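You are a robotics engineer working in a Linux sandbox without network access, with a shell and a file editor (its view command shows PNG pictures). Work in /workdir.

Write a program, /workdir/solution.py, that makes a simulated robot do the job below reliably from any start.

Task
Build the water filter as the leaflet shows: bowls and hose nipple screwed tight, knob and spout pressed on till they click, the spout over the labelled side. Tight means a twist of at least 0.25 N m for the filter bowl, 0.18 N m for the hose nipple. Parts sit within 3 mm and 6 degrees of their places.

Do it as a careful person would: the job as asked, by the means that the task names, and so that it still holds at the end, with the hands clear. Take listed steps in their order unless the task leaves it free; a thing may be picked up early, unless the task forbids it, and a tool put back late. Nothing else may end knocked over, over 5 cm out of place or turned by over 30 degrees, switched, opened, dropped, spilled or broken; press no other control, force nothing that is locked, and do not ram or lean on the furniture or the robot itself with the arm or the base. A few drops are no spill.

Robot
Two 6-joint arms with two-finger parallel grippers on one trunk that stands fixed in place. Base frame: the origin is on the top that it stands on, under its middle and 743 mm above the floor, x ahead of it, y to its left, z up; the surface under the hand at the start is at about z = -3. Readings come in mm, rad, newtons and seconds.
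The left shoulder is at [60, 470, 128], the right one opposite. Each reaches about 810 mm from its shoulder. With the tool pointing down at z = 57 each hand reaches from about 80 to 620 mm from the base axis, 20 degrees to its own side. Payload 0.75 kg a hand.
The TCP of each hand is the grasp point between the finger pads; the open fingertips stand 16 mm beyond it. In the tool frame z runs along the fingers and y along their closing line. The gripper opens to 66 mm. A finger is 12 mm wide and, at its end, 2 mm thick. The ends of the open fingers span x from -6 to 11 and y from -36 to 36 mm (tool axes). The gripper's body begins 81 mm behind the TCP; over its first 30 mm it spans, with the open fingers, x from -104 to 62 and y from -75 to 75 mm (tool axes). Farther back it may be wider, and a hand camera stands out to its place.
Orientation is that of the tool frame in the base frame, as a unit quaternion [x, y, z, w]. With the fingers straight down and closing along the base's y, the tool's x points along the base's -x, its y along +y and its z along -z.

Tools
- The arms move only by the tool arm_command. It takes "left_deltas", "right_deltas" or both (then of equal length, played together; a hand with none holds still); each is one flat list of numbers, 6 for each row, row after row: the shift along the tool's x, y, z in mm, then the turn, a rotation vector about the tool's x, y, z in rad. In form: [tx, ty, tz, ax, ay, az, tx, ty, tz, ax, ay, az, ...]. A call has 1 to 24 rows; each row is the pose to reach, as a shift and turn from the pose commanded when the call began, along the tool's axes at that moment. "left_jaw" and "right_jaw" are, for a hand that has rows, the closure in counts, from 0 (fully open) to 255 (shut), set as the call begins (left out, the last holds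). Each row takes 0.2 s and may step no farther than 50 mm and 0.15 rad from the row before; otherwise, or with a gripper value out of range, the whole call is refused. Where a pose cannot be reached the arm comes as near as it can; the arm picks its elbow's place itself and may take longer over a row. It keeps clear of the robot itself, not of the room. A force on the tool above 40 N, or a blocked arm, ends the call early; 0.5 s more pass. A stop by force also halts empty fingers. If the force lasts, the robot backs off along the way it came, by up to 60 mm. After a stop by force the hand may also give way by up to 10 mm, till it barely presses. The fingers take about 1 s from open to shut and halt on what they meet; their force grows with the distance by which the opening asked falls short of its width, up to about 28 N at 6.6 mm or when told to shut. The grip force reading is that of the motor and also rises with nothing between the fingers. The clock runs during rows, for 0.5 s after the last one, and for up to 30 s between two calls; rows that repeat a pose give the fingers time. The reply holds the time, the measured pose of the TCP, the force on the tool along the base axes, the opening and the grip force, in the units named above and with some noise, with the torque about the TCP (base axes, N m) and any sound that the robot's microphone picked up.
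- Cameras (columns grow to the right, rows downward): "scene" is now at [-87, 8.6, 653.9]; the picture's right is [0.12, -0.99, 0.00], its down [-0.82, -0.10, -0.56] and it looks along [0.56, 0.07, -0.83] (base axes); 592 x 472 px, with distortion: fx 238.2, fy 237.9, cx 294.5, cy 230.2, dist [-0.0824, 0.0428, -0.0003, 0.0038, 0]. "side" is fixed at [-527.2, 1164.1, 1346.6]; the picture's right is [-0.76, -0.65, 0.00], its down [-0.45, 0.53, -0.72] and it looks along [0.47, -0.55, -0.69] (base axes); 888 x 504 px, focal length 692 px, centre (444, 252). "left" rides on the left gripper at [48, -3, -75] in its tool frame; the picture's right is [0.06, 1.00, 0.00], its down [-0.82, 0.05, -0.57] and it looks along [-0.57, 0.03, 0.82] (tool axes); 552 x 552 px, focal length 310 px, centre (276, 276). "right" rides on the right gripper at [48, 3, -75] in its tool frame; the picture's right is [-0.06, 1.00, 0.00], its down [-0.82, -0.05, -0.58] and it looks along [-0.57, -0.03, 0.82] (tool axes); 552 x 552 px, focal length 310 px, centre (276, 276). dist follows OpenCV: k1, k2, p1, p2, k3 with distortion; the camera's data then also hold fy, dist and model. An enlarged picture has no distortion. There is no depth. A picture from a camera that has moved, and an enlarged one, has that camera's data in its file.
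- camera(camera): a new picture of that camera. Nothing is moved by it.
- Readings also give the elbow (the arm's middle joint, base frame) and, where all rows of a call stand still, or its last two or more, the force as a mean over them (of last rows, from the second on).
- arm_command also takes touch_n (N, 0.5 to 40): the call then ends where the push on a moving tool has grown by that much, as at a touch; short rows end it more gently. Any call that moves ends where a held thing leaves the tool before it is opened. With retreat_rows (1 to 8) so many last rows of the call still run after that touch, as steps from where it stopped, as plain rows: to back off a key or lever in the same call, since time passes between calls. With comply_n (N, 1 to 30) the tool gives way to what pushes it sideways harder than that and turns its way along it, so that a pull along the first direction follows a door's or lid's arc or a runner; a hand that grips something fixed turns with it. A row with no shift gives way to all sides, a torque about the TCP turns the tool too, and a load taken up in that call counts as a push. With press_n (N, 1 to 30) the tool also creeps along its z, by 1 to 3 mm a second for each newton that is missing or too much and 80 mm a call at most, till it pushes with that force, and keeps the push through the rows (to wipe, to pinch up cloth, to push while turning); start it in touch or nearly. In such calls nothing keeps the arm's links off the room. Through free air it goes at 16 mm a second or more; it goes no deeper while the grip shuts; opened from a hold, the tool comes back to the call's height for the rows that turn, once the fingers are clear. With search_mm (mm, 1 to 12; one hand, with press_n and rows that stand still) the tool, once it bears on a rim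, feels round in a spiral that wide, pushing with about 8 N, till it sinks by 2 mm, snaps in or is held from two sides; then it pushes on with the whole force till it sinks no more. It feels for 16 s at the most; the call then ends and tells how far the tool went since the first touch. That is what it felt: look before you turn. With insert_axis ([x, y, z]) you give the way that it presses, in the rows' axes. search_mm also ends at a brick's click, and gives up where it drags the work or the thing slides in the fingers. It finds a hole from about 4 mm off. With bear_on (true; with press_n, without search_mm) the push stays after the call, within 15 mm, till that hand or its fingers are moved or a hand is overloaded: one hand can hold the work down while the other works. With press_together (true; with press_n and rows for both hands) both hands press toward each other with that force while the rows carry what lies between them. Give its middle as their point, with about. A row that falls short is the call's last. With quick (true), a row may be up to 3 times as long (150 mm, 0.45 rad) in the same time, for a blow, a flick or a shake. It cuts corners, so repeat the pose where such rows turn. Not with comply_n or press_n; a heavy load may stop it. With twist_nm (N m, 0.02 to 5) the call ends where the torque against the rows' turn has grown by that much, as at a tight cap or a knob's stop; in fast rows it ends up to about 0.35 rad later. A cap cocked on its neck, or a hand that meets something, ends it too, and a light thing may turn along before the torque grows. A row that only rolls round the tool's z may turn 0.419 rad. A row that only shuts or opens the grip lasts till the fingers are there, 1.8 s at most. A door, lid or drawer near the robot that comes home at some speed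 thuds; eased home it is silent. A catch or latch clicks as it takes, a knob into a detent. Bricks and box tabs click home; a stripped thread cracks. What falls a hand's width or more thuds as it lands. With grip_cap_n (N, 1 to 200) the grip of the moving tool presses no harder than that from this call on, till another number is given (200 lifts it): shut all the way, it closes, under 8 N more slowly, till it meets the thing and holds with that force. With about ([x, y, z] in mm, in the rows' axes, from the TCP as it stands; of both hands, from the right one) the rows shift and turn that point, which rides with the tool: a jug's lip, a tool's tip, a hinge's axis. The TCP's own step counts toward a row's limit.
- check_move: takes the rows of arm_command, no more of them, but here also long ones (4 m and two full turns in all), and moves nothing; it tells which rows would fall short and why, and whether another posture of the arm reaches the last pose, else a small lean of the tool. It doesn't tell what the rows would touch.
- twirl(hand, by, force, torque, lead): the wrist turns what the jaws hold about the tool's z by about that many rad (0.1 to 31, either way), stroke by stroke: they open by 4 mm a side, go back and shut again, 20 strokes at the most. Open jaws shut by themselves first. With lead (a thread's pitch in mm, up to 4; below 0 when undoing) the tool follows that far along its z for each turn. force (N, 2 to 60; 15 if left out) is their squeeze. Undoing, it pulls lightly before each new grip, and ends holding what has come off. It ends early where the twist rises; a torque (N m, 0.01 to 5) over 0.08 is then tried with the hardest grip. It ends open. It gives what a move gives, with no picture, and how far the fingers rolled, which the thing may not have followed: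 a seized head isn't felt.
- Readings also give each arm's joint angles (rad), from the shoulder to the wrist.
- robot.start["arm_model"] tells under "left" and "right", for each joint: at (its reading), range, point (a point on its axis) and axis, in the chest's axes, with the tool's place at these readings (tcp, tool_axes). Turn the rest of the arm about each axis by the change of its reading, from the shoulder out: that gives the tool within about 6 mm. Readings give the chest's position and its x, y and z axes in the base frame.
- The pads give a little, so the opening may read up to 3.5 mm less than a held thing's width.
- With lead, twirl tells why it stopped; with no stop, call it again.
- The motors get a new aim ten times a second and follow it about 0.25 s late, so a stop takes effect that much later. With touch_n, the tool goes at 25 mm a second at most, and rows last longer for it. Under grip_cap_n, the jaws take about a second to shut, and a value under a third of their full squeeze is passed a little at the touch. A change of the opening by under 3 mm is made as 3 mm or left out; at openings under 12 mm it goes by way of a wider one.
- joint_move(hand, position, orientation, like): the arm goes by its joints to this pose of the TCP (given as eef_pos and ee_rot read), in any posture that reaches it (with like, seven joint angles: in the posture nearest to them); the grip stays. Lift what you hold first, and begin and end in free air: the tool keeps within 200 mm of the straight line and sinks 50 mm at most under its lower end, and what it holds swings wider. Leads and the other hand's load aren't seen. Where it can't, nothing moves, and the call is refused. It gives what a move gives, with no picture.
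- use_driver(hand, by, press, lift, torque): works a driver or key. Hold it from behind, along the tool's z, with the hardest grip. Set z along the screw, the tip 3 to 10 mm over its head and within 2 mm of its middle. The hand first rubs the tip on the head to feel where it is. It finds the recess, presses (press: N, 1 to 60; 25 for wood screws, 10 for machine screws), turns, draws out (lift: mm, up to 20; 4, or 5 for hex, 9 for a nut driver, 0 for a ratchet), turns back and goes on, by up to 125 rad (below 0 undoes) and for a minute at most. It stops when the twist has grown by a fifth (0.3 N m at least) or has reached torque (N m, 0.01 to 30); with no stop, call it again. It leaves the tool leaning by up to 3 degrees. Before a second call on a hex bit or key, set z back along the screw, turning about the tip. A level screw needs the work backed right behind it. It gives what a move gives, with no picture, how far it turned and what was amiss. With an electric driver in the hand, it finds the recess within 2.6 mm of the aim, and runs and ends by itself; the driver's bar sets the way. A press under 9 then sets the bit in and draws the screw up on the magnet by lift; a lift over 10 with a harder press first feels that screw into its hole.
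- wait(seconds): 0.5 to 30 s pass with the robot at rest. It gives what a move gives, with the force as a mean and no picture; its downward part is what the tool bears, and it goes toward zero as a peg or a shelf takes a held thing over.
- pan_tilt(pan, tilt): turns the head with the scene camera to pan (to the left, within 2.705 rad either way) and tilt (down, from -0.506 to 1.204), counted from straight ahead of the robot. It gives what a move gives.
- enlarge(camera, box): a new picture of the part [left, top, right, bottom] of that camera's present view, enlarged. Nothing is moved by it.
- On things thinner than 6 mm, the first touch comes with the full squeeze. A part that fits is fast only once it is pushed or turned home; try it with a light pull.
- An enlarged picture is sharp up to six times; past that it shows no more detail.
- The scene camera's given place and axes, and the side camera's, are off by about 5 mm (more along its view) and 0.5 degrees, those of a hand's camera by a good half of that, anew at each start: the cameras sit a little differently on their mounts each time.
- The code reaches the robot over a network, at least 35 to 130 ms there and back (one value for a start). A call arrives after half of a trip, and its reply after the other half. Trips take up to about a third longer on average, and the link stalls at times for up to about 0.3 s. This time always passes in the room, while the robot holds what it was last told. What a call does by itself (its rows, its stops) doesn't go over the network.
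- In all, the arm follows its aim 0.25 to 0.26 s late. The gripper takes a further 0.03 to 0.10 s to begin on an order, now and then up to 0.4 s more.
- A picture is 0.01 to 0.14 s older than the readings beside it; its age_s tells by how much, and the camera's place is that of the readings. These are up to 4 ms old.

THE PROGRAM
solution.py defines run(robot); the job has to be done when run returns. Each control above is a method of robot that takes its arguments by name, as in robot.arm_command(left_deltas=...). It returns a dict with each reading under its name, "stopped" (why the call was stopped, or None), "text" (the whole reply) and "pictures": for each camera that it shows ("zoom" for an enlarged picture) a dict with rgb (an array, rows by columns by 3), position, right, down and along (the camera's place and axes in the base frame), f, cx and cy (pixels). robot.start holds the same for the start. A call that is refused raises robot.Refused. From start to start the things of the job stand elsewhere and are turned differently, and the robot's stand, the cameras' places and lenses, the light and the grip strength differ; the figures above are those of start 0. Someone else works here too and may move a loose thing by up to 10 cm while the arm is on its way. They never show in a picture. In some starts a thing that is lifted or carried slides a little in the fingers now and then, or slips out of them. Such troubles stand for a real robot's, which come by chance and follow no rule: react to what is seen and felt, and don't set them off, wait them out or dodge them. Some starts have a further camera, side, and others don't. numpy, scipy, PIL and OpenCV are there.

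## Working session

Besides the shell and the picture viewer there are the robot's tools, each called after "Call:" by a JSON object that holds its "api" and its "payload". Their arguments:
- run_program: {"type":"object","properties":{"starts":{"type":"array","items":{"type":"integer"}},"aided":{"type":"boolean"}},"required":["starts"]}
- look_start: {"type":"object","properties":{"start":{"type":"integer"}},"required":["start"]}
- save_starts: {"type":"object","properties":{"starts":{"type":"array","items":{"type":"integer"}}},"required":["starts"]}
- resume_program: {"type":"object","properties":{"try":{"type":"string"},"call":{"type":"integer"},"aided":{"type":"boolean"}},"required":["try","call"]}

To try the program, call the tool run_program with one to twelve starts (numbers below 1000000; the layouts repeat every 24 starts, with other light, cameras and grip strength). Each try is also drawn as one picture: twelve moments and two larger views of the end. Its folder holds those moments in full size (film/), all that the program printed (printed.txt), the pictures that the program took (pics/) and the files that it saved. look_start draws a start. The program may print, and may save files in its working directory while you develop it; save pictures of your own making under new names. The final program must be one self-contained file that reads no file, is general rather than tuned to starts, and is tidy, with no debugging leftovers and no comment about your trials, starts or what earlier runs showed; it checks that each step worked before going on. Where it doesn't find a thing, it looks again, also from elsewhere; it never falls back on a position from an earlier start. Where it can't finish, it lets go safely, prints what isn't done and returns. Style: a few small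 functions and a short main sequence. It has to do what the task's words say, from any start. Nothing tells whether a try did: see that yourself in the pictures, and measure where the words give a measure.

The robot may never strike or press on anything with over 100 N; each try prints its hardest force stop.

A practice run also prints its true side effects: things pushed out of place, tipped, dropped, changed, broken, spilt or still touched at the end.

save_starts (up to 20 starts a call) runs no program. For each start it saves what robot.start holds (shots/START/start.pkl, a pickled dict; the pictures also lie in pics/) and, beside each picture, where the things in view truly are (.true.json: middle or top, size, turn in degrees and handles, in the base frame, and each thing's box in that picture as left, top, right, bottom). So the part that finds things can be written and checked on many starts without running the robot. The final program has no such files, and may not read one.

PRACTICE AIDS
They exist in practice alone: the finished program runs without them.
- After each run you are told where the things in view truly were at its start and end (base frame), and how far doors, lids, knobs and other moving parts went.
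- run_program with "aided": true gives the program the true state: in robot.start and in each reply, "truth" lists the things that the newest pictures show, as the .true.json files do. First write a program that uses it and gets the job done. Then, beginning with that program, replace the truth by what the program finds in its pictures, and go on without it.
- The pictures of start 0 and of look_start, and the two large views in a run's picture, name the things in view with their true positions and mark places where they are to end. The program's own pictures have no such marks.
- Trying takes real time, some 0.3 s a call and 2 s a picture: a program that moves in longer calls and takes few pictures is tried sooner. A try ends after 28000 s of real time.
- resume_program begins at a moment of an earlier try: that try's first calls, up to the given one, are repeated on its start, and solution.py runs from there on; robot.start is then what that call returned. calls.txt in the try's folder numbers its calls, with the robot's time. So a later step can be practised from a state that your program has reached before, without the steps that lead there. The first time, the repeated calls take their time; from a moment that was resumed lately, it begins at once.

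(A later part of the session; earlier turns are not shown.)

```bash
cd /workdir && cat src/d_move.py
```

```text
# ------------------------------------------------------------------ the robot

def camera_pose(picture):
    pose = shift(*picture['position'])
    pose[:3, :3] = Rotation.from_matrix(np.c_[picture['right'], picture['down'], picture['along']]).as_matrix()
    return pose


class Link:
    """The robot, its arms and its newest readings."""

    def __init__(self, robot):
        self.robot, self.readings, self.clicked = robot, robot.start, False
        self.arms = [Arm(self, name) for name in ('left', 'right')]

    def call(self, control, **arguments):
        try:
            reply = getattr(self.robot, control)(**arguments)
        except self.robot.Refused as refusal:
            raise Trouble(f'{control} was refused: {refusal}') from refusal
        if 'left_eef_pos' in reply:
            self.readings = reply
        self.clicked |= bool(re.search('^heard.*(snap|click)', reply['text'], re.MULTILINE))
        return reply


class Camera:
    """Takes enlarged pictures, which have no distortion, and evens out their colours."""

    def __init__(self, link, name, picture):
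        self.link, self.name, self.lens, self.gain = link, name, View(picture, np.eye(4)), np.ones(3)

    def shoot(self, pose, point, radius):
        local = apply(inv(pose), point[None])[0]
        size = np.array(self.lens.clear.shape[::-1])
        half = size / 2 * np.clip(2 * radius * self.lens.density(local) / size[0], 1 / 6, 1)
        middle = np.clip(self.lens.project(local), half, size - half)
        box = [int(edge) for edge in np.r_[middle - half, middle + half]]
        picture = self.link.call('enlarge', camera=self.name, box=box)['pictures']['zoom']
        return dict(picture, rgb=picture['rgb'] * self.gain)


class Arm:
    """One arm. Joint angles are as they are read; poses are the true ones, as far as `errors` tells."""
    PARKED = np.array([0, -0.47, 1.71, 0, 1.9, 0])
    LEAST_STEP = np.array([0.12, 0.12, 0.12, 0.03, 0.03, 0.2]) * DEG

    def __init__(self, link, name):
        self.link, self.name = link, name
        self.shoulder = shift(60, 470 if name == 'left' else -470, 128)
        picture = link.readings['pictures'][name]
        self.camera, self.bracket = Camera(link, name, picture), inv(self.reading) @ camera_pose(picture)
        self.errors = np.zeros(18)  # of the shoulder's pose, the joints' zeros and the camera's mount
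        self.droop, self.friction = np.zeros(6), np.array([0.38, 0.15, 0.2, 0.1, 0.08, 0.3]) * DEG
        self.aim, self.aim_known, self.opening = self.reading, False, 66.0
        self.part = self.held = self.source = None  # what it holds, its pose in tool axes, and where it was

    @property
    def reading(self):
        pose = shift(*self.link.readings[self.name + '_eef_pos'])
        pose[:3, :3] = Rotation.from_quat(self.link.readings[self.name + '_ee_rot']).as_matrix()
        return pose

    @property
    def q(self):
        return joint_angles(inv(self.shoulder) @ self.reading)

    @property
    def pose(self):
        return self.tool(self.q)

    @property
    def gap(self):
        return self.link.readings[self.name + '_opening']

    @property
    def force(self):
        return norm(self.link.readings[self.name + '_force'])

    @property
    def twist(self):
        return self.link.readings[self.name + '_ft_torque'][2]

    @property
    def parked(self):
        return abs(self.q - self.PARKED).max() < 0.1

    def links(self, q):
        base = self.shoulder @ to_pose(self.errors[:6])
        return [base @ frame for frame in frames(q + self.errors[6:12])]

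    def tool(self, q):
        return self.links(q)[2]

    def mount(self):
        return self.bracket @ to_pose(self.errors[12:])

    def angles(self, tool):
        return joint_angles(inv(self.shoulder @ to_pose(self.errors[:6])) @ tool) - self.errors[6:12]

    def look(self, point, radius, masked=True, least=0.35):
        """A view of what lies round a point, without what the fingers cover."""
        picture = self.camera.shoot(self.pose @ self.mount(), point, radius)
        tool = self.tool(joint_angles(inv(self.shoulder) @ camera_pose(picture) @ inv(self.bracket)))
        view = View(picture, tool @ self.mount(), least)
        if masked:
            self.mask(view)
        return view

    def mask(self, view):
        for finger in fingers(self.gap, 75).pieces:
            view.mask(apply(view.pose @ inv(self.mount()), finger.corners))

    def hulls(self):
        """Sets of points that enclose the arm, piece by piece."""
        elbow, wrist, tool = self.links(self.q)
        star = unit(np.array(list(itertools.product((-1, 0, 1), repeat=3))))
        joints = origin(np.array([self.shoulder, elbow, wrist, tool @ shift(z=-130)]))
        return ([np.vstack([a + 48 * star, b + 48 * star]) for a, b in zip(joints, joints[1:])]
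                + [apply(tool, ball[:3] + (ball[3] + 3) * star) for ball in HAND_BALLS]
                + [apply(tool, finger.corners) for finger in fingers(self.gap, 75).pieces])

    def send(self, aims, **options):
        """Commands poses in as few calls as it takes; tells why it was stopped, if it was."""
        rows = []
        for before, after in zip([self.aim, *aims], aims):
            step = to_vector(inv(before) @ after)
            count = 1 if abs(step[:5]).max() < 1e-6 else int(max(norm(step[:3]) / 49, norm(step[3:]) / 0.147)) + 1
            rows.extend(before @ to_pose(np.linspace(0, step, count + 1)[1:]))
        for batch in np.array_split(rows, (len(rows) + 23) // 24):
            deltas = {self.name + '_deltas': to_vector(inv(self.aim) @ batch).ravel().tolist(),
                      self.name + '_jaw': int(round(255 * (1 - self.opening / 66)))}
            stopped = self.link.call('arm_command', **deltas, **options)['stopped']
            if stopped:
                for arm in self.link.arms:
                    arm.aim, arm.aim_known = arm.reading, False
                return stopped
            self.aim = batch[-1]
        return None

    def aim_for(self, q, way, give=0):
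        """The command that brings the joints, turning this way, to q; their friction grows with their load."""
        sagging = sag(q)
        return self.shoulder @ frames(q + give - sagging - self.droop + (self.friction + abs(sagging) / 2) * way)[2]

    def follow(self, path, free=True):
        """Runs through joint angles, aiming past sag and friction; in free air it learns both."""
        self.take_aim()
        at, aims = self.q, []
        for q in path:
            way = np.sign(q - at) * (abs(q - at) > 0.7 * self.LEAST_STEP)
            at = np.where(way, q, at)
            aims.append(self.aim_for(q, way))
        stopped = self.send(aims + aims[-1:])
        if stopped:
            raise Trouble(f'the {self.name} arm was stopped: {stopped}')
        if free:
            miss = np.clip(self.q - path[-1], -DEG, DEG) * abs(way)
            self.droop = np.clip(self.droop + 0.5 * miss, -0.7 * DEG, 0.7 * DEG)
            self.friction = np.clip(self.friction - 0.15 * miss * way, 0, 0.7 * DEG)

    def travel(self, path, room):
        """Goes along a path of joint angles: gently at both ends, and slowly where there is little room."""
        tools = self.tool(path)
        steps = to_vector(inv(tools[:-1]) @ tools[1:])
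        lasts = np.maximum(norm(steps[:, :3], axis=1) / 42, norm(steps[:, 3:], axis=1) / 0.135)
        way = np.r_[0, np.cumsum(lasts / np.clip(room[1:] / 50, 0.25, 1))]
        rows = np.arange(int(way[-1] + 3.5))
        pace = np.cumsum(np.minimum(1, np.minimum(0.35 + 0.35 * rows, 0.04 + 0.3 * rows[::-1] ** 1.5)))
        self.follow(np.transpose([np.interp(pace / pace[-1] * way[-1], way, angle) for angle in path.T]))

    def glide(self, goal, step=15, free=True):
        """Goes straight to a pose."""
        start = self.pose
        way = to_vector(inv(start) @ goal)
        count = int(max(norm(way[:3]) / step, norm(way[3:]) / 0.1) * 1.4) + 1
        shares = np.sin(np.linspace(0, np.pi / 2, count + 1)[1:, None])
        self.follow(self.within_reach(start @ to_pose(shares * way)), free)

    def within_reach(self, tools):
        q = self.angles(tools)
        if (q < LOWEST - [0, 0, 0.15, 0.5, 0.15, 0.07]).any() or (q > HIGHEST + 0.06).any():
            raise Trouble(f'a pose is beyond the {self.name} arm')
        return q

    def nudge(self, goal, tip, free=True):
        """A small step to a pose. Big joints rest where theirs is too small, and the wrist makes up for them at the tip."""
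        q = self.within_reach(goal)
        rest = (self.q - q) * (abs(self.q - q) < self.LEAST_STEP) * [1, 1, 1, 0, 0, 0]
        slope = jacobian(lambda angles: apply(self.tool(angles), tip[None])[0, :2], q)
        wrist = slope[:, 3:5]
        rest[3:5] = -np.linalg.solve(wrist.T @ wrist + 900 * np.eye(2), wrist.T @ slope @ rest)
        self.follow([q + rest], free)

    def miss(self, goal, tip):
        return (apply(self.pose, tip[None]) - apply(goal, tip[None]))[0]

    def settle(self, goal, tip, sideways, upward=1.2):
        """Nudges until the tip (in tool axes) is so close to where the goal has it."""
        for attempt in range(14):
            miss = self.miss(goal, tip) / (1 + 0.08 * attempt)
            if norm(miss[:2]) < sideways and abs(miss[2]) < upward:
                return
            self.nudge(goal, tip)

    def push(self, q, force):
        """Bears straight down with about this force, from a posture in touch."""
        give = sag(q, force) - sag(q)
        return self.send([self.aim_for(q, np.sign(give) * (abs(give) > self.LEAST_STEP), give)])

    def grip(self, opening, squeeze=200):
        self.opening = min(opening, 66)
        self.send([self.aim], grip_cap_n=squeeze)

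    def roll(self, angle, pace=0.41, **options):
        count = int(abs(angle) / pace) + 1
        return self.send(list(self.aim @ spin(Z, np.linspace(0, angle, count + 1)[1:])), **options)

    def take_aim(self):
        """Makes the commanded pose known, as it is not at the start or after a stop of either arm."""
        if not self.aim_known:
            aim = self.shoulder @ frames(self.q - sag(self.q))[2]
            try:
                self.link.call('joint_move', hand=self.name, position=origin(aim).tolist(),
                               orientation=Rotation.from_matrix(aim[:3, :3]).as_quat().tolist(),
                               like=list(self.link.readings[self.name + '_joint angles']))
            except Trouble:
                return
            self.aim, self.aim_known, self.droop = aim, True, np.zeros(6)

    def withdraw(self):
        """Draws the hand up and in, then swings it aside: safe before anything has been seen."""
        drawn_in = np.where([1, 0, 0, 0, 0, 1], self.q, self.PARKED)
        self.travel(np.r_[np.linspace(self.q, drawn_in, 40), np.linspace(drawn_in, self.PARKED, 40)], np.full(80, 50))


# ------------------------------------------------------------------ keeping clear

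PINCH = np.array([3.5, 0, 13.0])  # where the pads meet a part, in tool axes
HAND_BALLS = np.array([(x, y, -86, 15) for x in (-18, 7) for y in np.linspace(-63, 63, 7)]
                      + [(x, 0, -85, 15) for x in (32, 49)] + [(x, 0, -111, 28) for x in (-45, -66, -87)]
                      + [(0, 0, z, 42) for z in (-125, -160, -200)], float)
NO_LOAD = np.zeros((0, 4))
BERTH, WIDE_BERTH = 22, 45


@dataclass
class Solid:
    """A prism about the z axis of its pose: a rectangle of half sizes `half`, grown by `radius`."""
    pose: np.ndarray
    radius: float
    bottom: float
    top: float
    half: tuple = (0, 0)

    def distance(self, points):
        local = (points - origin(self.pose)) @ self.pose[:3, :3]
        x, y = abs(local[..., 0]) - self.half[0], abs(local[..., 1]) - self.half[1]
        side = np.hypot(np.maximum(x, 0), np.maximum(y, 0)) + np.minimum(np.maximum(x, y), 0) - self.radius
        over = np.maximum(local[..., 2] - self.top, self.bottom - local[..., 2])
        return np.hypot(np.maximum(side, 0), np.maximum(over, 0)) + np.minimum(np.maximum(side, over), 0)


def clearances(arm, q, opening, solids, load=NO_LOAD):
    """How far hand, forearm and load keep from each solid at each q; the very fingertips may touch."""
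    tips = [np.c_[finger_section(opening, back) * [1, side, 1], np.full(4, min(back / 3 - 4, 3))]
            for back in (0, 6, 13, 22, 33, 45, 58, 72) for side in (1, -1)]
    balls = np.vstack([*tips, HAND_BALLS, load])
    elbow, _, tool = arm.links(q)
    points = np.concatenate([apply(tool, balls[:, :3]), apply(elbow, np.outer(np.arange(50, 300, 50), [0, 0, 1]))], -2)
    radii = np.r_[balls[:, 3], np.full(5, 40)]
    room = np.full(q.shape[:-1] + (len(solids),), 80.0)
    for k, solid in enumerate(solids):
        near = solid.distance(origin(tool) - 60 * tool[..., :3, 2]) < 290
        if near.any():
            room[near, k] = (solid.distance(points[near]) - radii).min(-1)
    return room


def reachable(q):
    return ((q > LOWEST) & (q < HIGHEST)).all(-1)


def waypoints(arm, ends, up):
    """Postures to go by between two others: over and behind both, and high between them."""
    between = ends[0] + np.clip(RANDOM.uniform(-0.5, 1.5, (300, 1)), 0, 1) * (ends[1] - ends[0])
    aside = RANDOM.normal(size=(2, 300)) * RANDOM.uniform(0, 100, 300)
    tools = arm.tool(between) if up is None else righted(arm.tool(between), up)
    high = arm.angles(shift(*aside, RANDOM.uniform(10, 280, 300)) @ tools)
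    back, up = np.mgrid[0:121:40, 0:161:40].reshape(2, -1)[:, 1:, None]
    exits = arm.angles(shift(z=up) @ arm.tool(ends) @ shift(z=-back)).reshape(-1, 6)
    stops = np.vstack([exits, high[abs(high - between)[:, 5] < 1.5], np.where([1, 0, 0, 0, 0, 1], ends, arm.PARKED)])
    return stops[reachable(stops)]


def route(arm, goal, solids, opening, load=NO_LOAD, up=None, berth=BERTH):
    """A clear way to the goal, as joint angles, and the room along it; `up` (tool axes) is kept from tipping."""
    ends = np.array([arm.q, goal])
    end_room, end_tools = clearances(arm, ends, opening, solids, load) - 2, arm.tool(ends)

    def length(a, b):
        return norm((b - a) * [450, 450, 350, 220, 220, 120], axis=-1)

    def leg(a, b, step):
        return np.linspace(a, b, int(length(a, b) / step) + 3)

    def clear(q):
        tools = arm.tool(q)
        needed = np.min(end_room + berth / 110 * norm(origin(tools[:, None] - end_tools), axis=2, keepdims=True), 1)
        fine = (clearances(arm, q, opening, solids, load) >= np.minimum(needed, berth)).all(1)
        if up is not None:
            fine &= np.arccos(0.999 * tools[:, 2, :3] @ up) < np.arccos(0.999 * end_tools[:, 2, :3] @ up).max() + 0.35
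        return fine

    stops = waypoints(arm, ends, up)
    stops = np.vstack([ends, stops[clear(stops)]])
    lengths, checked = length(stops[:, None], stops) + 60, set()
    for _ in range(400):
        onward = dijkstra(lengths, indices=1, return_predecessors=True)[1]
        if onward[0] < 0:
            break
        way = [0]
        while way[-1] != 1:
            a, b = way[-1], onward[way[-1]]
            if (a, b) not in checked and not clear(leg(stops[a], stops[b], 14)).all():
                lengths[a, b] = lengths[b, a] = np.inf
                break
            checked.add((a, b))
            way.append(b)
        else:
            path = np.vstack([leg(a, b, 6) for a, b in zip(stops[way], stops[way[1:]])])
            return path, clearances(arm, path, opening, solids, load).min(1)
    if berth > 8:
        return route(arm, goal, solids, opening, load, up, berth / 2)
    raise Trouble(f'the {arm.name} arm finds no clear way')


def strain(arm, tools, opening, solids):
    """What each row of tool poses costs the arm as a straight move: infinite if it can't be done."""
    q = arm.angles(tools)
    fine = reachable(q).all(1) & (np.ptp(q[..., 5], axis=1) < 1)
    costs = np.full(len(q), np.inf)
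    if fine.any():
        q = q[fine]
        room = clearances(arm, q, opening, solids).min(1)
        awkward = (4 * np.maximum(0.9 - q[..., 2], 0) + 0.5 * abs(q[..., 3]) + 3 * np.maximum(0.8 - q[..., 4], 0)
                   + 0.12 * abs(q[..., 5]) + 3 * np.maximum(abs(q[..., 5]) - 2.6, 0))
        costs[fine] = np.where(room.min(1) > 1, awkward.max(1) + (np.maximum(14 - room, 0) ** 2).sum(1) / 25, np.inf)
    return costs
```

```bash
cd /workdir && cat src/e_world.py
```

```text
# ------------------------------------------------------------------ what is where

TABLE_GRID = np.mgrid[40:580:3.0, -640:700:3.0, 0:1].reshape(3, -1).T
HEADINGS = spin(Z, np.arange(36) * 10 * DEG)
SEEN = 0.17  # the least score of a thing that is looked at closely


@dataclass(eq=False)
class Part:
    name: str
    kind: Kind
    pose: np.ndarray = None  # where it was last seen
    lost: bool = True
    fitted: bool = False


class Job:
    """The robot, the head and the parts."""

    def __init__(self, robot):
        self.link = Link(robot)
        self.arms = self.link.arms
        self.parts = [Part(name, kind) for name, kind in KINDS.items() for _ in range(kind.count)]
        self.scene = self.scene_pose = self.head = self.rack = self.stand = None
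        self.scale, self.setbacks = 0.96, 0

    @property
    def table(self):
        return self.head[2, 3] - HEAD_HEIGHT * self.scale

    def shape(self, form, colour=''):
        return Shape(PIECES[form], colour, self.scale)

    def on_head(self, x, y, z=0.0):
        return self.head @ shift(*self.scale * np.array([x, y, z]))

    def middle(self, part):
        return origin(part.pose @ shift(z=part.kind.height * self.scale / 2))

    def nearest_arm(self, point):
        return min(self.arms, key=lambda arm: norm(origin(arm.shoulder) - point))

    def overlook(self, point, radius, masked=True):
        """A view from the robot's head of what lies round a point, without what the arms cover."""
        view = View(self.scene.shoot(self.scene_pose, point, radius), self.scene_pose)
        for arm in self.arms if masked else ():
            for corners in arm.hulls():
                view.mask(corners)
        return view

    def balls(self, part):
        """Balls that fill a part, in its own axes."""
        kind = part.kind
        if kind.form == 'spout':
            balls = np.array([(*point, 7) for point in SPOUT_LINE[::3]] + [(0, 0, 7, 7), (0, 0, 28, 16)])
        else:
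            size = min(kind.height, kind.radius) / 2
            balls = np.array([(*(kind.radius - size) * spoke[:2], z, size) for spoke in circle(8)
                              for z in np.linspace(size, kind.height - size, int(kind.height / 25) + 2)])
        return balls * self.scale

    def blockers(self, part):
        """What may hide some of a part."""
        near = [other for other in self.parts if other is not part and other.pose is not None
                and norm(origin(other.pose - part.pose)[:2]) < 130]
        things = [('head', self.head), ('boss', self.stand)] + [(other.kind.form, other.pose) for other in near]
        return [(self.shape(form), pose) for form, pose in things if pose is not None]

    def plate(self):
        return Solid(self.on_head(-5.6, -5.5), 0, -60, 0, (63.5 * self.scale, 223 * self.scale))

    def over_head(self, pose):
        return self.plate().distance(origin(pose) * [1, 1, 0]) < 0

    def fixtures(self):
        """The head, the holders, the robot's own fixed parts, and the leaflet as a wall behind the parts."""
        s, table = self.scale, self.table
        farthest = max([470] + [part.pose[0, 3] for part in self.parts if part.pose is not None])
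        solids = [Solid(shift(max(530, farthest + 40), 0, table) @ spin(Y, 0.2) @ shift(200), 0, -50, 350, (200, 900)),
                  Solid(np.eye(4), 55, -20, 70), Solid(spin(Y, -0.2), 40, 0, 700), self.plate()]
        posts = [(place, 39, 13.75) for place in SOCKETS] + [(place, 7.5, 20) for place in SOCKETS]
        posts += [(INLET, 11, 20), (OUTLET, 14, 18.5), (STEM, 11.5, 7), (STEM, 4, 21.6)]
        solids += [Solid(self.on_head(*place), radius * s, 0, top * s) for place, radius, top in posts]
        for arm in self.arms:
            solids += [Solid(arm.shoulder, 88, -130, 45), Solid(arm.shoulder, 104, -130, -114),
                       Solid(arm.shoulder @ shift(-55), 0, -140, -126, (170, 112))]
        if self.rack is not None:
            solids += [Solid(self.rack @ shift(y=y * s), 0, -20, 0, (120 * s, 3)) for y in (-19, 19)]
            solids += [Solid(self.rack, 0, -20, -10 * s, (122 * s, 38 * s))]
        if self.stand is not None:
            solids += [Solid(self.stand, 0, -25, -6 * s, (38 * s, 38 * s)), Solid(self.stand, 20 * s, -25, 16 * s)]
        return solids

    def clutter(self, but=None):
        solids = self.fixtures()
        for part in self.parts:
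            if part is but or part.pose is None:
                continue
            if part.kind.form == 'spout':
                s = self.scale
                solids += [Solid(part.pose, 13 * s, 0, 42 * s), Solid(part.pose, 7, 0, 150 * s),
                           Solid(part.pose @ shift(32 * s), 7, 123 * s, 178 * s, (32 * s, 0))]
            else:
                solids.append(Solid(part.pose, part.kind.radius * self.scale, 0, part.kind.height * self.scale))
        return solids

    def solids(self, but=None):
        return self.clutter(but) + [Solid(shift(z=self.table), 0, -200, 0, (2000, 2000))]

    def go(self, arm, q, berth=BERTH):
        """Brings an arm, with the part that it holds, to joint angles; the other arm makes way first."""
        for other in self.arms:
            if other is not arm and q is not Arm.PARKED:
                self.park(other)
        load, up = NO_LOAD, None
        if arm.part is not None:
            balls = self.balls(arm.part)
            load, up = np.c_[apply(arm.held, balls[:, :3]), balls[:, 3]], arm.held[:3, 2]
        arm.travel(*route(arm, q, self.solids(arm.part), max(arm.gap, arm.opening), load, up, berth))

    def park(self, arm):
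        if not arm.parked:
            self.go(arm, Arm.PARKED)


def sighting(views, shape, pose, spread, frame=None):
    """The score of a pose, in the view that shows it best, once it is fitted to the views; and that pose."""
    pose, share = refine(views, shape, pose, np.array(spread), frame)
    return share * max(match(view, shape, pose[None], 0.7)[0] for view in views), pose


def table_views(job):
    return [job.overlook(np.array([x, y, 40.0]), 235) for x in (190, 420) for y in (490, 180, -130, -440)]


def white_balance(job, views):
    """The gains that bring the head's plate to one light grey."""
    spots = np.array([origin(job.on_head(x, y)) for x in (-45, 45) for y in (-150, -50, 50, 150, 205)])
    colours = np.vstack([view.read(view.rgb, view.project(spots[view.shows(spots)])) for view in views])
    return np.float32(210 / np.median(colours, 0))


def find_head(job):
    """Places the head by its three blue sockets, and takes a first scale from the table's usual height."""
    views, socket = table_views(job), job.shape('socket', 'blue')
    rings = apart([ring for view in views for ring in search(view, socket, shift(z=34), TABLE_GRID, 5)], 50)[:6]
    if len(rings) < 3:
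        raise Trouble('the filter head is not in sight')
    a, b, c = min(itertools.permutations([origin(pose) for _, pose in rings], 3),
                  key=lambda row: norm(row[0] + row[2] - 2 * row[1]) + abs(norm(row[0] - row[2]) - 194) / 2)
    job.scale = norm(a - c) / 202
    near = [view for view in views if view.shows(b)]
    guesses = shift(*b) @ spin(Z, np.arctan2(a[1] - c[1], a[0] - c[0]) + np.array([-0.5, 0.5]) * np.pi)
    pose, share = max((refine(near, job.shape('head'), guess, np.array([5, 5, 8, 0.01, 0.01, 0.03]), reaches=(5, 3, 2, 1))
                       for guess in guesses), key=lambda fit: fit[1])
    if share < 0.5:
        raise Trouble('the filter head is not in sight')
    eye = origin(job.scene_pose)
    stretch = (eye[2] + 4) / (eye[2] - pose[2, 3] + HEAD_HEIGHT * job.scale)
    job.scale *= stretch
    job.head = shift(*eye + stretch * (origin(pose) - eye)) @ spin(Z, np.arctan2(pose[1, 0], pose[0, 0]))
    job.scene.gain = white_balance(job, near)


def track_head(job):
    """The head stands loose: finds how it has slid, and takes what stands on it along."""
    view, shape = job.overlook(origin(job.head), 250), job.shape('head')
    view.blockers = [(job.shape(part.kind.form), part.pose) for part in job.parts if part.pose is not None]
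    spread = np.array([4, 4, 0, 0, 0, 0.02])
    score, head = sighting([view], shape, job.head, spread)
    for width in (1, 3, 8):
        if score < 0.5:
            guess = hunt([view], job.shape('head', 'blue'), job.head, width * spread, job.head, 2 + 2 * width)
            score, head = best([(score, head), sighting([view], shape, guess, spread)])
    slide = head @ inv(job.head) if score > SEEN else np.eye(4)
    for part in job.parts:
        if part.pose is not None and job.over_head(part.pose) and all(part is not arm.part for arm in job.arms):
            part.pose = slide @ part.pose
    job.head = slide @ job.head
    return slide


def in_stand(job, views):
    """Scores and poses of what looks like the spout in its stand."""
    post, stand = job.shape('post'), job.shape('stand')
    rest = shift(z=job.table + STAND_HEIGHT * job.scale)
    spread = np.array([2, 2, 0, 0.002, 0.002, 0.1])
    around = 60 * circle(12) + np.outer(np.arange(12) % 2, [0, 0, 170])
    for _, pose in apart([found for view in views for found in search(view, post, rest, TABLE_GRID, 3)])[:8]:
        _, view = best((view.shows(origin(pose) + around).sum(), view) for view in views)
        _, pose = best((match(view, stand, turned[None], 3)[0], turned) for turned in pose @ HEADINGS)
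        yield sighting([view], stand, hunt([view], stand, pose, spread, pose, 3), spread)


def standing(job, views, kind):
    """Scores and poses of what looks like a part of this kind, upright on the table or in its holder."""
    if kind.form == 'spout':
        yield from in_stand(job, views)
        return
    shape = job.shape(kind.form, kind.colour)
    for view, height in itertools.product(views, (0, RACK_HEIGHT) if kind.form == 'seal' else (0,)):
        for _, pose in search(view, shape, shift(z=job.table + height * job.scale), TABLE_GRID, kind.count + 2):
            score, pose = sighting([view], shape, pose, [3, 3, 0.05, 0.001, 0.001, 0])
            racked = job.rack is None or (abs(origin(inv(job.rack) @ pose)) < [125, 40, 10]).all()
            yield score * (1.2 if height and racked else 1), pose


def fallen(job, views, part):
    """Scores and poses of what looks like the part, fallen on open table or on the head."""
    kind, spread = part.kind, np.array([3, 3, 0.5, 0.01, 0.01, 0.08])
    shape, middle = job.shape(kind.form, kind.colour), shift(z=kind.height * job.scale / 2)
    grid = TABLE_GRID[::2] + [0, 0, job.table]
    grid[job.over_head(shift(*grid.T)), 2] += PLATE_HEIGHT * job.scale
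    grid = grid[np.min([solid.distance(grid + [0, 0, 22]) for solid in job.clutter(part)], 0) > 0]
    rests = [np.eye(4)] + [heading @ shift(*-origin(rest @ middle)[:2], (job.scale - 1) * rest[2, 3]) @ rest
                           for rest in FALLEN[kind.form] for heading in HEADINGS]
    found = [(score, pose @ middle, view) for view, rest in itertools.product(views, rests)
             for score, pose in search(view, shape, rest, grid, 3, 3)]
    for _, centre, view in apart(found)[:10]:
        frame = shift(*origin(centre))
        yield sighting([view], shape, hunt([view], shape, centre @ inv(middle), spread, frame, 3), spread, frame)


def candidates(job, views, parts, thorough):
    """Relative scores, poses and the name for what looks like some like parts."""
    kind, lost = parts[0].kind, [part for part in parts if part.lost]
    found = [(score, pose) for score, pose in standing(job, views, kind) if job.plate().distance(origin(pose)) > 5]
    if thorough and lost and sum(score > 0.75 * kind.usual for score, _ in apart(found)) < len(parts):
        found += fallen(job, views, lost[0])
    return [(score / kind.usual, pose, parts[0].name) for score, pose in found]


def take_stock(job, views, thorough=False):
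    """Finds the loose parts in the views, if `thorough` also fallen ones; one that isn't seen keeps its place."""
    loose = [part for part in job.parts if part.lost
             or not job.over_head(part.pose) and any(view.shows(origin(part.pose)) for view in views)]
    seen = [candidate for _, like in itertools.groupby(loose, lambda part: part.name)
            for candidate in candidates(job, views, list(like), thorough)]
    for score, pose, name in apart(seen):
        like = [part for part in loose if part.name == name]
        if like and score > 0.52:
            part = min(like, key=lambda part: 40 if part.lost else norm(origin(part.pose - pose)))
            loose.remove(part)
            part.pose, part.lost = pose, False
            if name == 'spout' and lean(pose) < 0.1:
                job.stand, part.pose = pose, pose @ SPOUT_LEAN
    racked = [origin(part.pose) for part in job.parts if part.name == 'seal' and not part.lost
              and not job.over_head(part.pose) and part.pose[2, 3] > job.table + 8]
    if len(racked) == 3:
        along = np.linalg.svd(racked - np.mean(racked, 0))[2][0]
        job.rack = shift(*np.mean(racked, 0)) @ spin(Z, np.arctan2(along[1], along[0]))


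def lookouts(job, arm, points, near, far):
    """Many clear postures from which the hand's camera has one of the points in the free half of its picture."""
    yaw, tilt, roll, distance = RANDOM.uniform([-np.pi, 0, -np.pi, near], [np.pi, 0.7, np.pi, far], (1500, 4)).T
    q = arm.angles(shift(*RANDOM.choice(points, 1500).T) @ spin(Z, yaw) @ spin(Y, np.pi - tilt) @ spin(Z, roll)
                   @ shift(0.25 * distance - 48, 0, 75 - 0.97 * distance))
    q = q[reachable(q) & (q[:, 2] > 0.6) & (q[:, 4] > 0.6)]
    return q[clearances(arm, q, 66, job.solids()).min(1) > WIDE_BERTH]


def turn_to(job, point, near, far):
    """Brings a hand to where it sees a point from some clear side; gives its arm, if there is such a side."""
    arm = job.nearest_arm(point)
    postures = lookouts(job, arm, point[None], near, far)[:8]
    if not len(postures):
        return None
    arm.opening = 66
    job.go(arm, min(postures, key=lambda q: norm(q - arm.q)), WIDE_BERTH)
    return arm


def seek_lost(job):
    """While a part is lost, looks over the table with the hands' cameras."""
    for x, y in itertools.product((450, 230), (-100, 100, 300, 500, -300, -500)):
        point = np.array([x, y, job.table + 60])
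        arm = any(part.lost for part in job.parts) and turn_to(job, point, 250, 320)
        if arm:
            take_stock(job, [arm.look(point, 170, least=0.7)], thorough=job.setbacks > 0)


# ------------------------------------------------------------------ calibration

GAZES = [(0.12, 1.0), (-0.1, 1.05), (0.3, 0.9)]  # pan and tilt, one for each attempt
ERROR_SPREAD = np.r_[15, 15, 12, np.full(3, DEG), np.array([1, 1, 1, 2.5, 2.5, 2.5]) * DEG, 3, 3, 4, np.full(3, 0.4 * DEG)]


def telling_postures(arm, postures, count):
    """The postures that tell the most about the arm's errors, in a handy order."""
    def slope(q):
        def camera(errors):
            return (to_pose(errors[:6]) @ frames(q + errors[6:12])[2] @ arm.bracket @ to_pose(errors[12:]))
        undo = inv(camera(np.zeros(18)))
        return jacobian(lambda x: to_vector(undo @ camera(x * ERROR_SPREAD)) / np.repeat([0.3, 0.001], 3), np.zeros(18))

    slopes = slope(postures)
    gains = np.swapaxes(slopes, 1, 2) @ slopes
    known, chosen = np.eye(18), []
    for _ in range(count):
        chosen.append(np.linalg.slogdet(known + gains)[1].argmax())
        known = known + gains[chosen[-1]]
    return sorted(postures[chosen], key=lambda q: q[5])


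def measure_head(job, arm, doubt):
    """The edges of the head and of the fingers in one picture, for an arm whose errors are that much in doubt."""
    view = arm.look(origin(job.head), 1000, masked=False, least=0.7)
    q, tool = arm.angles(view.pose @ inv(arm.mount())), view.pose @ inv(arm.mount())
    found = {}
    for name, shape, pose, spread, slack in (('fingers', fingers(66, 28), tool, [3, 3, 3, 0.005, 0.005, 0.005], 3),
                                             ('head', job.shape('head', 'blue'), job.head, [14, 14, 14, 0.05, 0.05, 0.05], 12)):
        spread = np.array(spread)
        pose = hunt([view], shape, pose, spread * doubt, view.pose, slack * doubt)
        pose, share = refine([view], shape, pose, spread, view.pose, (3, 2, 1.2, 0.8))
        if share > 0.5:
            found[name] = find_edges(view, shape, pose, 0.6)
        arm.mask(view)
    view.layers.clear()
    return [(arm, q, name, edges, job.scale) for name, edges in found.items()]


def adjust(job, records):
    """Solves for both arms' errors and for the scale, so that all recorded edges fit."""
    def adopt(x):
        job.arms[0].errors, job.arms[1].errors = x[:36].reshape(2, 18) * ERROR_SPREAD
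        job.scale = records[0][4] + 0.015 * x[36]

    def misses(x):
        adopt(x)
        return np.concatenate([
            edges.misses(edges.view.pose @ inv(arm.mount())) / 0.8 if name == 'fingers' else
            edges.misses(edges.view.pose @ inv(arm.tool(q) @ arm.mount()) @ job.head
                         @ np.diag([job.scale / scale] * 3 + [1]))
            for arm, q, name, edges, scale in records])

    x = np.r_[job.arms[0].errors / ERROR_SPREAD, job.arms[1].errors / ERROR_SPREAD, (job.scale - records[0][4]) / 0.015]
    for outlier in (30, 3, 0.5):
        x = solve(misses, x, outlier, 2)
    return np.median(abs(misses(x)))


def calibrate(job):
    """Each hand looks at the head from several sides, which tells where its fingers and its camera truly are."""
    records = []
    for arm in job.arms:
        spots = np.array([origin(job.on_head(0, y)) for y in range(-100, 101, 25)])
        views = []
        for q in telling_postures(arm, lookouts(job, arm, spots, 180, 320), 8):
            job.go(arm, q, WIDE_BERTH)
            found = measure_head(job, arm, 1 if len(views) < 3 else 0.4)
            views += [edges.view for _, _, name, edges, _ in found if name == 'head']
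            records += found
            misfit = adjust(job, records) if records else np.inf
        if len(views) < 5 or misfit > 0.6:
            raise Trouble(f'the {arm.name} arm could not be calibrated on the head')
        arm.camera.gain = arm.camera.gain * white_balance(job, views[3:])
        job.park(arm)


def survey(job):
    """Corrects the scene camera's pose so that it sees the head where the arms have it, and finds the parts."""
    views = table_views(job)
    near = [view for view in views if view.shows(origin(job.head))]
    spread = np.array([10, 10, 15, 0.015, 0.015, 0.02])
    seen, _ = refine(near, job.shape('head'), job.head, spread, reaches=(5, 3, 2, 1, 1))
    job.scene_pose = job.head @ inv(seen) @ job.scene_pose
    for view in views:
        view.pose = job.scene_pose
    take_stock(job, views)


def get_bearings(job):
    """Finds the head, calibrates on it and finds the parts."""
    for arm in job.arms:
        arm.withdraw()
    pan, tilt = GAZES[job.setbacks % len(GAZES)]
    job.link.call('pan_tilt', pan=pan, tilt=tilt)
    picture = job.link.call('camera', camera='scene')['pictures']['scene']
    job.scene, job.scene_pose = Camera(job.link, 'scene', picture), camera_pose(picture)
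    find_head(job)
    survey(job)
    calibrate(job)
    survey(job)
    seek_lost(job)
```

```bash
cd /workdir && cat src/f_handle.py
```

```text
# ------------------------------------------------------------------ taking and placing

HOVER = 50
TURNS = spin(Z, np.arange(24) * 15 * DEG)
# How far a part may be from where it is thought to be: a shift and a turn, along and about x, y and z.
STANDING = np.array([4, 4, 0.08, 0.001, 0.001, 0])
PLACED = np.array([1, 1, 3, 0.03, 0.03, 0])
HELD = np.array([0.1, 0.1, 0.1, 0.001, 0.003, 0])
SLIPPED = np.array([2, 0.3, 3, 0.02, 0.08, 0])


def holds(job, part):
    """The poses, in tool axes, in which a part may be held, and what each costs; setbacks vary the choice."""
    kind = part.kind
    sides = [-30.33, 30.33] if kind.form == 'seal' else [0]
    turns = np.r_[-135:-40:15, 45:140:15] * DEG if kind.form == 'spout' else [0]
    tilt, side, turn = np.array(list(itertools.product(np.arange(-0.6, 1.25, 0.15), sides, turns))).T
    height = kind.floor * job.scale + 4 * np.cos(tilt) + 5.1 * abs(np.sin(tilt))
    beyond = 2 * np.sign(tilt) * (kind.form == 'spout')
    held = inv(spin(Z, turn) @ shift(beyond, side * job.scale, height) @ spin(Y, np.pi - tilt) @ shift(*-PINCH))
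    balls = job.balls(part)
    gaps = norm(apply(held, balls[:, :3])[:, :, None] - HAND_BALLS[:, :3], axis=3) - balls[:, 3:] - HAND_BALLS[:, 3]
    clear = gaps.min((1, 2)) > 7
    costs = 1.5 * abs(tilt - 0.1) + (3 * np.cos(turn) ** 2 if kind.form == 'spout' else 0)
    costs += 0.4 * job.setbacks * RANDOM.random(len(costs))
    return held[clear], costs[clear]


def jaw_room(job, part):
    """The opening with which the fingers come to a part and leave it."""
    return min(part.kind.waist * job.scale + {'seal': 11, 'spout': 26}.get(part.name, 18), 66)


def easiest(job, arm, part, pose, held, rise):
    """For each hold, the cost of the easiest way to take or leave the part at a pose, and how it is turned for that."""
    turns = TURNS[:1] if part.kind.form == 'spout' else TURNS
    tools = pose @ turns @ inv(held)[:, None]
    stations = ([tools @ shift(z=-back) for back in (0, HOVER / 2, HOVER)] + [shift(z=up) @ tools for up in (rise / 2, rise)])
    costs = strain(arm, np.stack(stations, 2).reshape(-1, 5, 4, 4), jaw_room(job, part), job.solids(part))
    costs = costs.reshape(len(held), -1)
    return costs.min(1), turns[costs.argmin(1)]


def rise(job, part, pose):
    """How far the part has to go up from a pose to be free."""
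    if job.over_head(pose):
        return max(job.head[2, 3] + part.kind.top * job.scale - pose[2, 3], 0) + 14
    return 35


def plan(job, part, source, goal):
    """The cheapest way for one hand to move the part from one pose to another: cost, arm, hold and first turn."""
    held, costs = holds(job, part)
    plans = []
    for arm in job.arms:
        taking, turns = easiest(job, arm, part, source, held, rise(job, part, source))
        total = costs + taking
        if np.isfinite(total).any():
            total += easiest(job, arm, part, goal, held, rise(job, part, goal))[0]
        plans.append((total.min(), arm, held[total.argmin()], turns[total.argmin()]))
    return min(plans, key=lambda entry: entry[0])


def free_spots(job, part, near):
    """A few upright poses on open table, the roomiest near a point first."""
    grid = np.mgrid[90:480:15.0, -450:451:15.0, job.table + 5:job.table + 6].reshape(3, -1).T
    room = np.min([solid.distance(grid) for solid in job.clutter(part)], 0) - part.kind.radius
    merits = np.minimum(room, 55) - 0.15 * norm((grid - near)[:, :2] * [0.4, 1], axis=1)
    spots = apart([(merit, shift(*spot[:2], job.table)) for merit, spot in zip(merits[room > 20], grid[room > 20])], 60)
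    return [pose for _, pose in spots[:6]]


def close_ups(job, arm, part):
    middle, size = job.middle(part), job.scale * (part.kind.radius + 0.4 * part.kind.height) + 16
    views = [arm.look(middle, size)]
    if part.name == 'spout' or job.over_head(part.pose):
        views.append(job.overlook(middle, 1.4 * size, masked=part.name != 'spout'))
    for view in views:
        view.blockers = job.blockers(part)
    return views


def best_fit(job, part, views, doubt, frame):
    """The score and pose of the part in the views, where its pose is known within `doubt` about `frame`."""
    shape = job.shape(part.kind.form, part.kind.colour)
    if part.name == 'spout' or lean(part.pose) > 0.5:
        doubt = doubt + [0, 0, 0.3, 0.005, 0.005, 0.02 if lean(part.pose) > 0.5 else 0.001] * doubt[:1]
    guesses = [part.pose, hunt(views, shape, part.pose, doubt, frame, max(doubt[0], 2))]
    return best(sighting(views, shape, guess, doubt, frame) for guess in guesses)


def adopt_pose(job, part, pose, views):
    """Takes a fitted pose for the part's; over the head, the spout's heading goes by its arc alone."""
    part.pose = pose
    if part.name == 'spout' and job.over_head(pose):
        turns, arc = np.arange(-45, 45.1, 0.5) * DEG, job.shape('arc')
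        scores = [match(views[-1], arc, turned[None], 0.7)[0] for turned in pose @ spin(Z, turns)]
        part.pose = pose @ spin(Z, turns[np.argmax(scores - np.minimum(0.25 * abs(turns), 0.08))])


def examine(job, arm, part, doubt, least=SEEN):
    """Measures the pose of a part that isn't carried; tells whether it is there, with at `least` that score."""
    views = close_ups(job, arm, part)
    score, pose = best_fit(job, part, views, doubt, shift(*origin(part.pose)))
    part.lost = score < least
    if not part.lost:
        adopt_pose(job, part, pose, views)
    return not part.lost


def check_place(job, arm, part, doubt):
    if not examine(job, arm, part, doubt):
        raise Trouble(f'the {part.name} is not where it was')


def in_grip(job, arm, part):
    waist = part.kind.waist * job.scale
    return abs(arm.gap + 1 - waist) < 2.3 + 0.05 * waist


def check_grip(job, arm, part):
    if not in_grip(job, arm, part):
        raise Trouble(f'the {part.name} is not in the hand')


def swung_fit(job, part, views, pinch):
    """The score and pose of a part that may have swung or slid far between the fingers."""
    shape, found = job.shape(part.kind.form, part.kind.colour), []
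    slides = shift(*np.mgrid[-15:16:1.5, 0:1, -27:28:1.5].reshape(3, -1))
    for swing in spin(Y, np.arange(-54, 55, 3) * DEG):
        poses = pinch @ swing @ slides @ inv(pinch) @ part.pose
        scores = sum(match(view, shape, poses, 1.5) for view in views)
        found.append((scores.max(), poses[scores.argmax()]))
    return best(sighting(views, shape, pose, SLIPPED, pinch) for _, pose in apart(found, 0)[:5])


def check_hold(job, arm):
    """Measures how the part sits in the hand; tells how far its foot has slipped."""
    part, before = arm.part, arm.held
    check_grip(job, arm, part)
    part.pose = arm.pose @ arm.held
    pinch = arm.pose @ shift(*PINCH) @ spin(Y, np.arctan2(arm.held[0, 2], arm.held[2, 2]))
    views = close_ups(job, arm, part)
    fits = [best_fit(job, part, views, doubt, pinch) for doubt in (HELD, SLIPPED)]
    if best(fits)[0] < 0.45:
        fits.append(swung_fit(job, part, views, pinch))
    _, score, pose = best((weight * score, score, pose) for weight, (score, pose) in zip((1, 0.76, 0.6), fits))
    if score < SEEN:
        raise Trouble(f'the {part.name} has shifted in the hand')
    adopt_pose(job, part, pose, views)
    arm.held = inv(arm.pose) @ part.pose
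    return norm(origin(arm.held - before))


def approach(job, arm, tool, opening):
    """Brings the empty hand to hover behind a pose."""
    arm.opening = opening
    job.go(arm, arm.within_reach(tool @ shift(z=-HOVER)))


def close_on(job, arm, part, tool, squeeze=200):
    """Slides the open fingers round a part and grips it."""
    arm.glide(tool, 8, free=False)
    if arm.miss(tool, PINCH) @ tool[:3, 2] < -7:
        raise Trouble(f'the fingers do not get round the {part.name}')
    arm.settle(tool, PINCH, 0.85, 1)
    arm.grip(0, squeeze)
    check_grip(job, arm, part)


def grasp(job, part, goal):
    """Takes hold of a part in the way that suits its goal; gives the arm."""
    cost, arm, held, turn = plan(job, part, part.pose, goal)
    if not np.isfinite(cost):
        raise Trouble(f'no hand gets to the {part.name}')
    hand, short = turn @ inv(held), shift(z=-min(part.kind.height - part.kind.floor + 8, 24))
    approach(job, arm, part.pose @ hand, max(jaw_room(job, part), 40))
    check_place(job, arm, part, STANDING)
    arm.opening = jaw_room(job, part)
    arm.glide(part.pose @ hand @ short, 10)
    check_place(job, arm, part, STANDING / 2)
    tool = part.pose @ hand
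    arm.settle(tool @ short, PINCH, 1.2, 2)
    close_on(job, arm, part, tool)
    check_place(job, arm, part, STANDING / 4)
    arm.part, arm.held, arm.source = part, inv(arm.pose) @ part.pose, part.pose
    return arm


def lift(job, arm):
    """Lifts the held part free; one that stands crooked in the head is first set upright."""
    pose = arm.pose @ arm.held
    if job.over_head(pose) and 0.07 < lean(pose) < 0.4:
        arm.glide(shift(z=4) @ righted(pose) @ inv(arm.held), 6, free=False)
    arm.glide(shift(z=rise(job, arm.part, arm.pose @ arm.held)) @ arm.pose, 10, free=False)


def carry(job, arm, goals):
    """Carries the held part to over the first goal that it can be put on; gives that, turned as suits the arm."""
    for goal in goals:
        height = rise(job, arm.part, goal)
        (cost,), (turn,) = easiest(job, arm, arm.part, goal, arm.held[None], height)
        if np.isfinite(cost):
            job.go(arm, arm.angles(shift(z=height) @ goal @ turn @ inv(arm.held)))
            return goal @ turn
    raise Trouble(f'the {arm.part.name} cannot be put down as it is held')


def line_up(job, arm, goal, height):
    """Holds the part so high over its goal; gives the goal as it now is."""
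    if job.over_head(goal):
        goal = track_head(job) @ goal
    tool = shift(z=height) @ goal @ inv(arm.held)
    arm.glide(tool, 12)
    arm.settle(tool, origin(arm.held), 0.7)
    return goal


def lower(arm, goal, height):
    """Lowers the held part onto a pose from so far above it, until it bears; tells how far above it stopped."""
    tip, seated = origin(arm.held), goal @ inv(arm.held)
    give = arm.pose[2, 3] - arm.tool(arm.q + sag(arm.q, 2.5) - sag(arm.q))[2, 3]
    for up in np.linspace(height, -0.5, int(height / 3) + 2)[1:]:
        arm.nudge(shift(z=up) @ seated, tip, free=False)
        if arm.miss(seated, tip)[2] > up + 1.2 + give:
            break
    return arm.miss(seated, tip)[2]


def insert(arm, goal, depth):
    """Lowers the held part from just above its mouth, pushing harder the deeper it gets; tells whether it is in."""
    short = lower(arm, goal, depth + 3)
    for force in np.arange(4, arm.part.kind.force + 1, 4):
        if 0.8 < short < depth - force / 8:
            arm.push(arm.angles(shift(z=-min(short, 3)) @ arm.pose), force)
            short = arm.miss(goal @ inv(arm.held), origin(arm.held))[2]
    return short < max(2, 0.55 * depth)


def put(job, arm, goal, depth):
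    """Carries the held part over its goal and brings it down; it has little play on the last `depth` of the way."""
    part, height = arm.part, rise(job, arm.part, goal)
    for _ in range(3):
        goal = carry(job, arm, [goal])
        if check_hold(job, arm) < 5:
            break
    for stop in (height - 6, depth + 12) if height > depth + 50 else ():
        goal = line_up(job, arm, goal, stop)
        check_hold(job, arm)
    for _ in range(6):
        goal = line_up(job, arm, goal, depth + 3)
        if insert(arm, goal, depth):
            part.pose = goal
            return
        arm.glide(shift(z=depth + 9) @ goal @ inv(arm.held), 6, free=False)
        check_hold(job, arm)
    raise Trouble(f'the {part.name} does not go in')


def back_off(arm):
    tool = arm.pose
    arm.glide(tool @ shift(z=-HOVER / 2), 10, free=False)
    arm.opening = max(arm.opening, 40)
    arm.glide(tool @ shift(z=-HOVER))


def let_go(job, arm):
    arm.follow([arm.q], free=False)
    arm.part.pose = arm.pose @ arm.held
    arm.grip(jaw_room(job, arm.part))
    arm.part = None
    back_off(arm)


def put_back(job, arm):
    """Frees a hand of its part: that stays where it has gone into the head, and else goes back where it was."""
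    part, pose = arm.part, arm.pose @ arm.held
    arm.grip(0)
    if arm.gap < 0.7:
        arm.part, part.pose, part.lost = None, None, True
        return
    if not job.over_head(pose) or pose[2, 3] > job.on_head(0, 0, part.kind.mouth)[2, 3]:
        if job.over_head(pose):
            lift(job, arm)
        spot = carry(job, arm, [*arm.source @ TURNS[::3], *free_spots(job, part, origin(pose))])
        lower(arm, line_up(job, arm, spot, 25), 25)
    let_go(job, arm)


def clear_hands(job):
    """Empties both hands and parks them."""
    for arm in job.arms:
        if arm.part is not None:
            put_back(job, arm)
        if not arm.parked:
            arm.grip(max(arm.opening, arm.gap + 10))
            job.park(arm)
```

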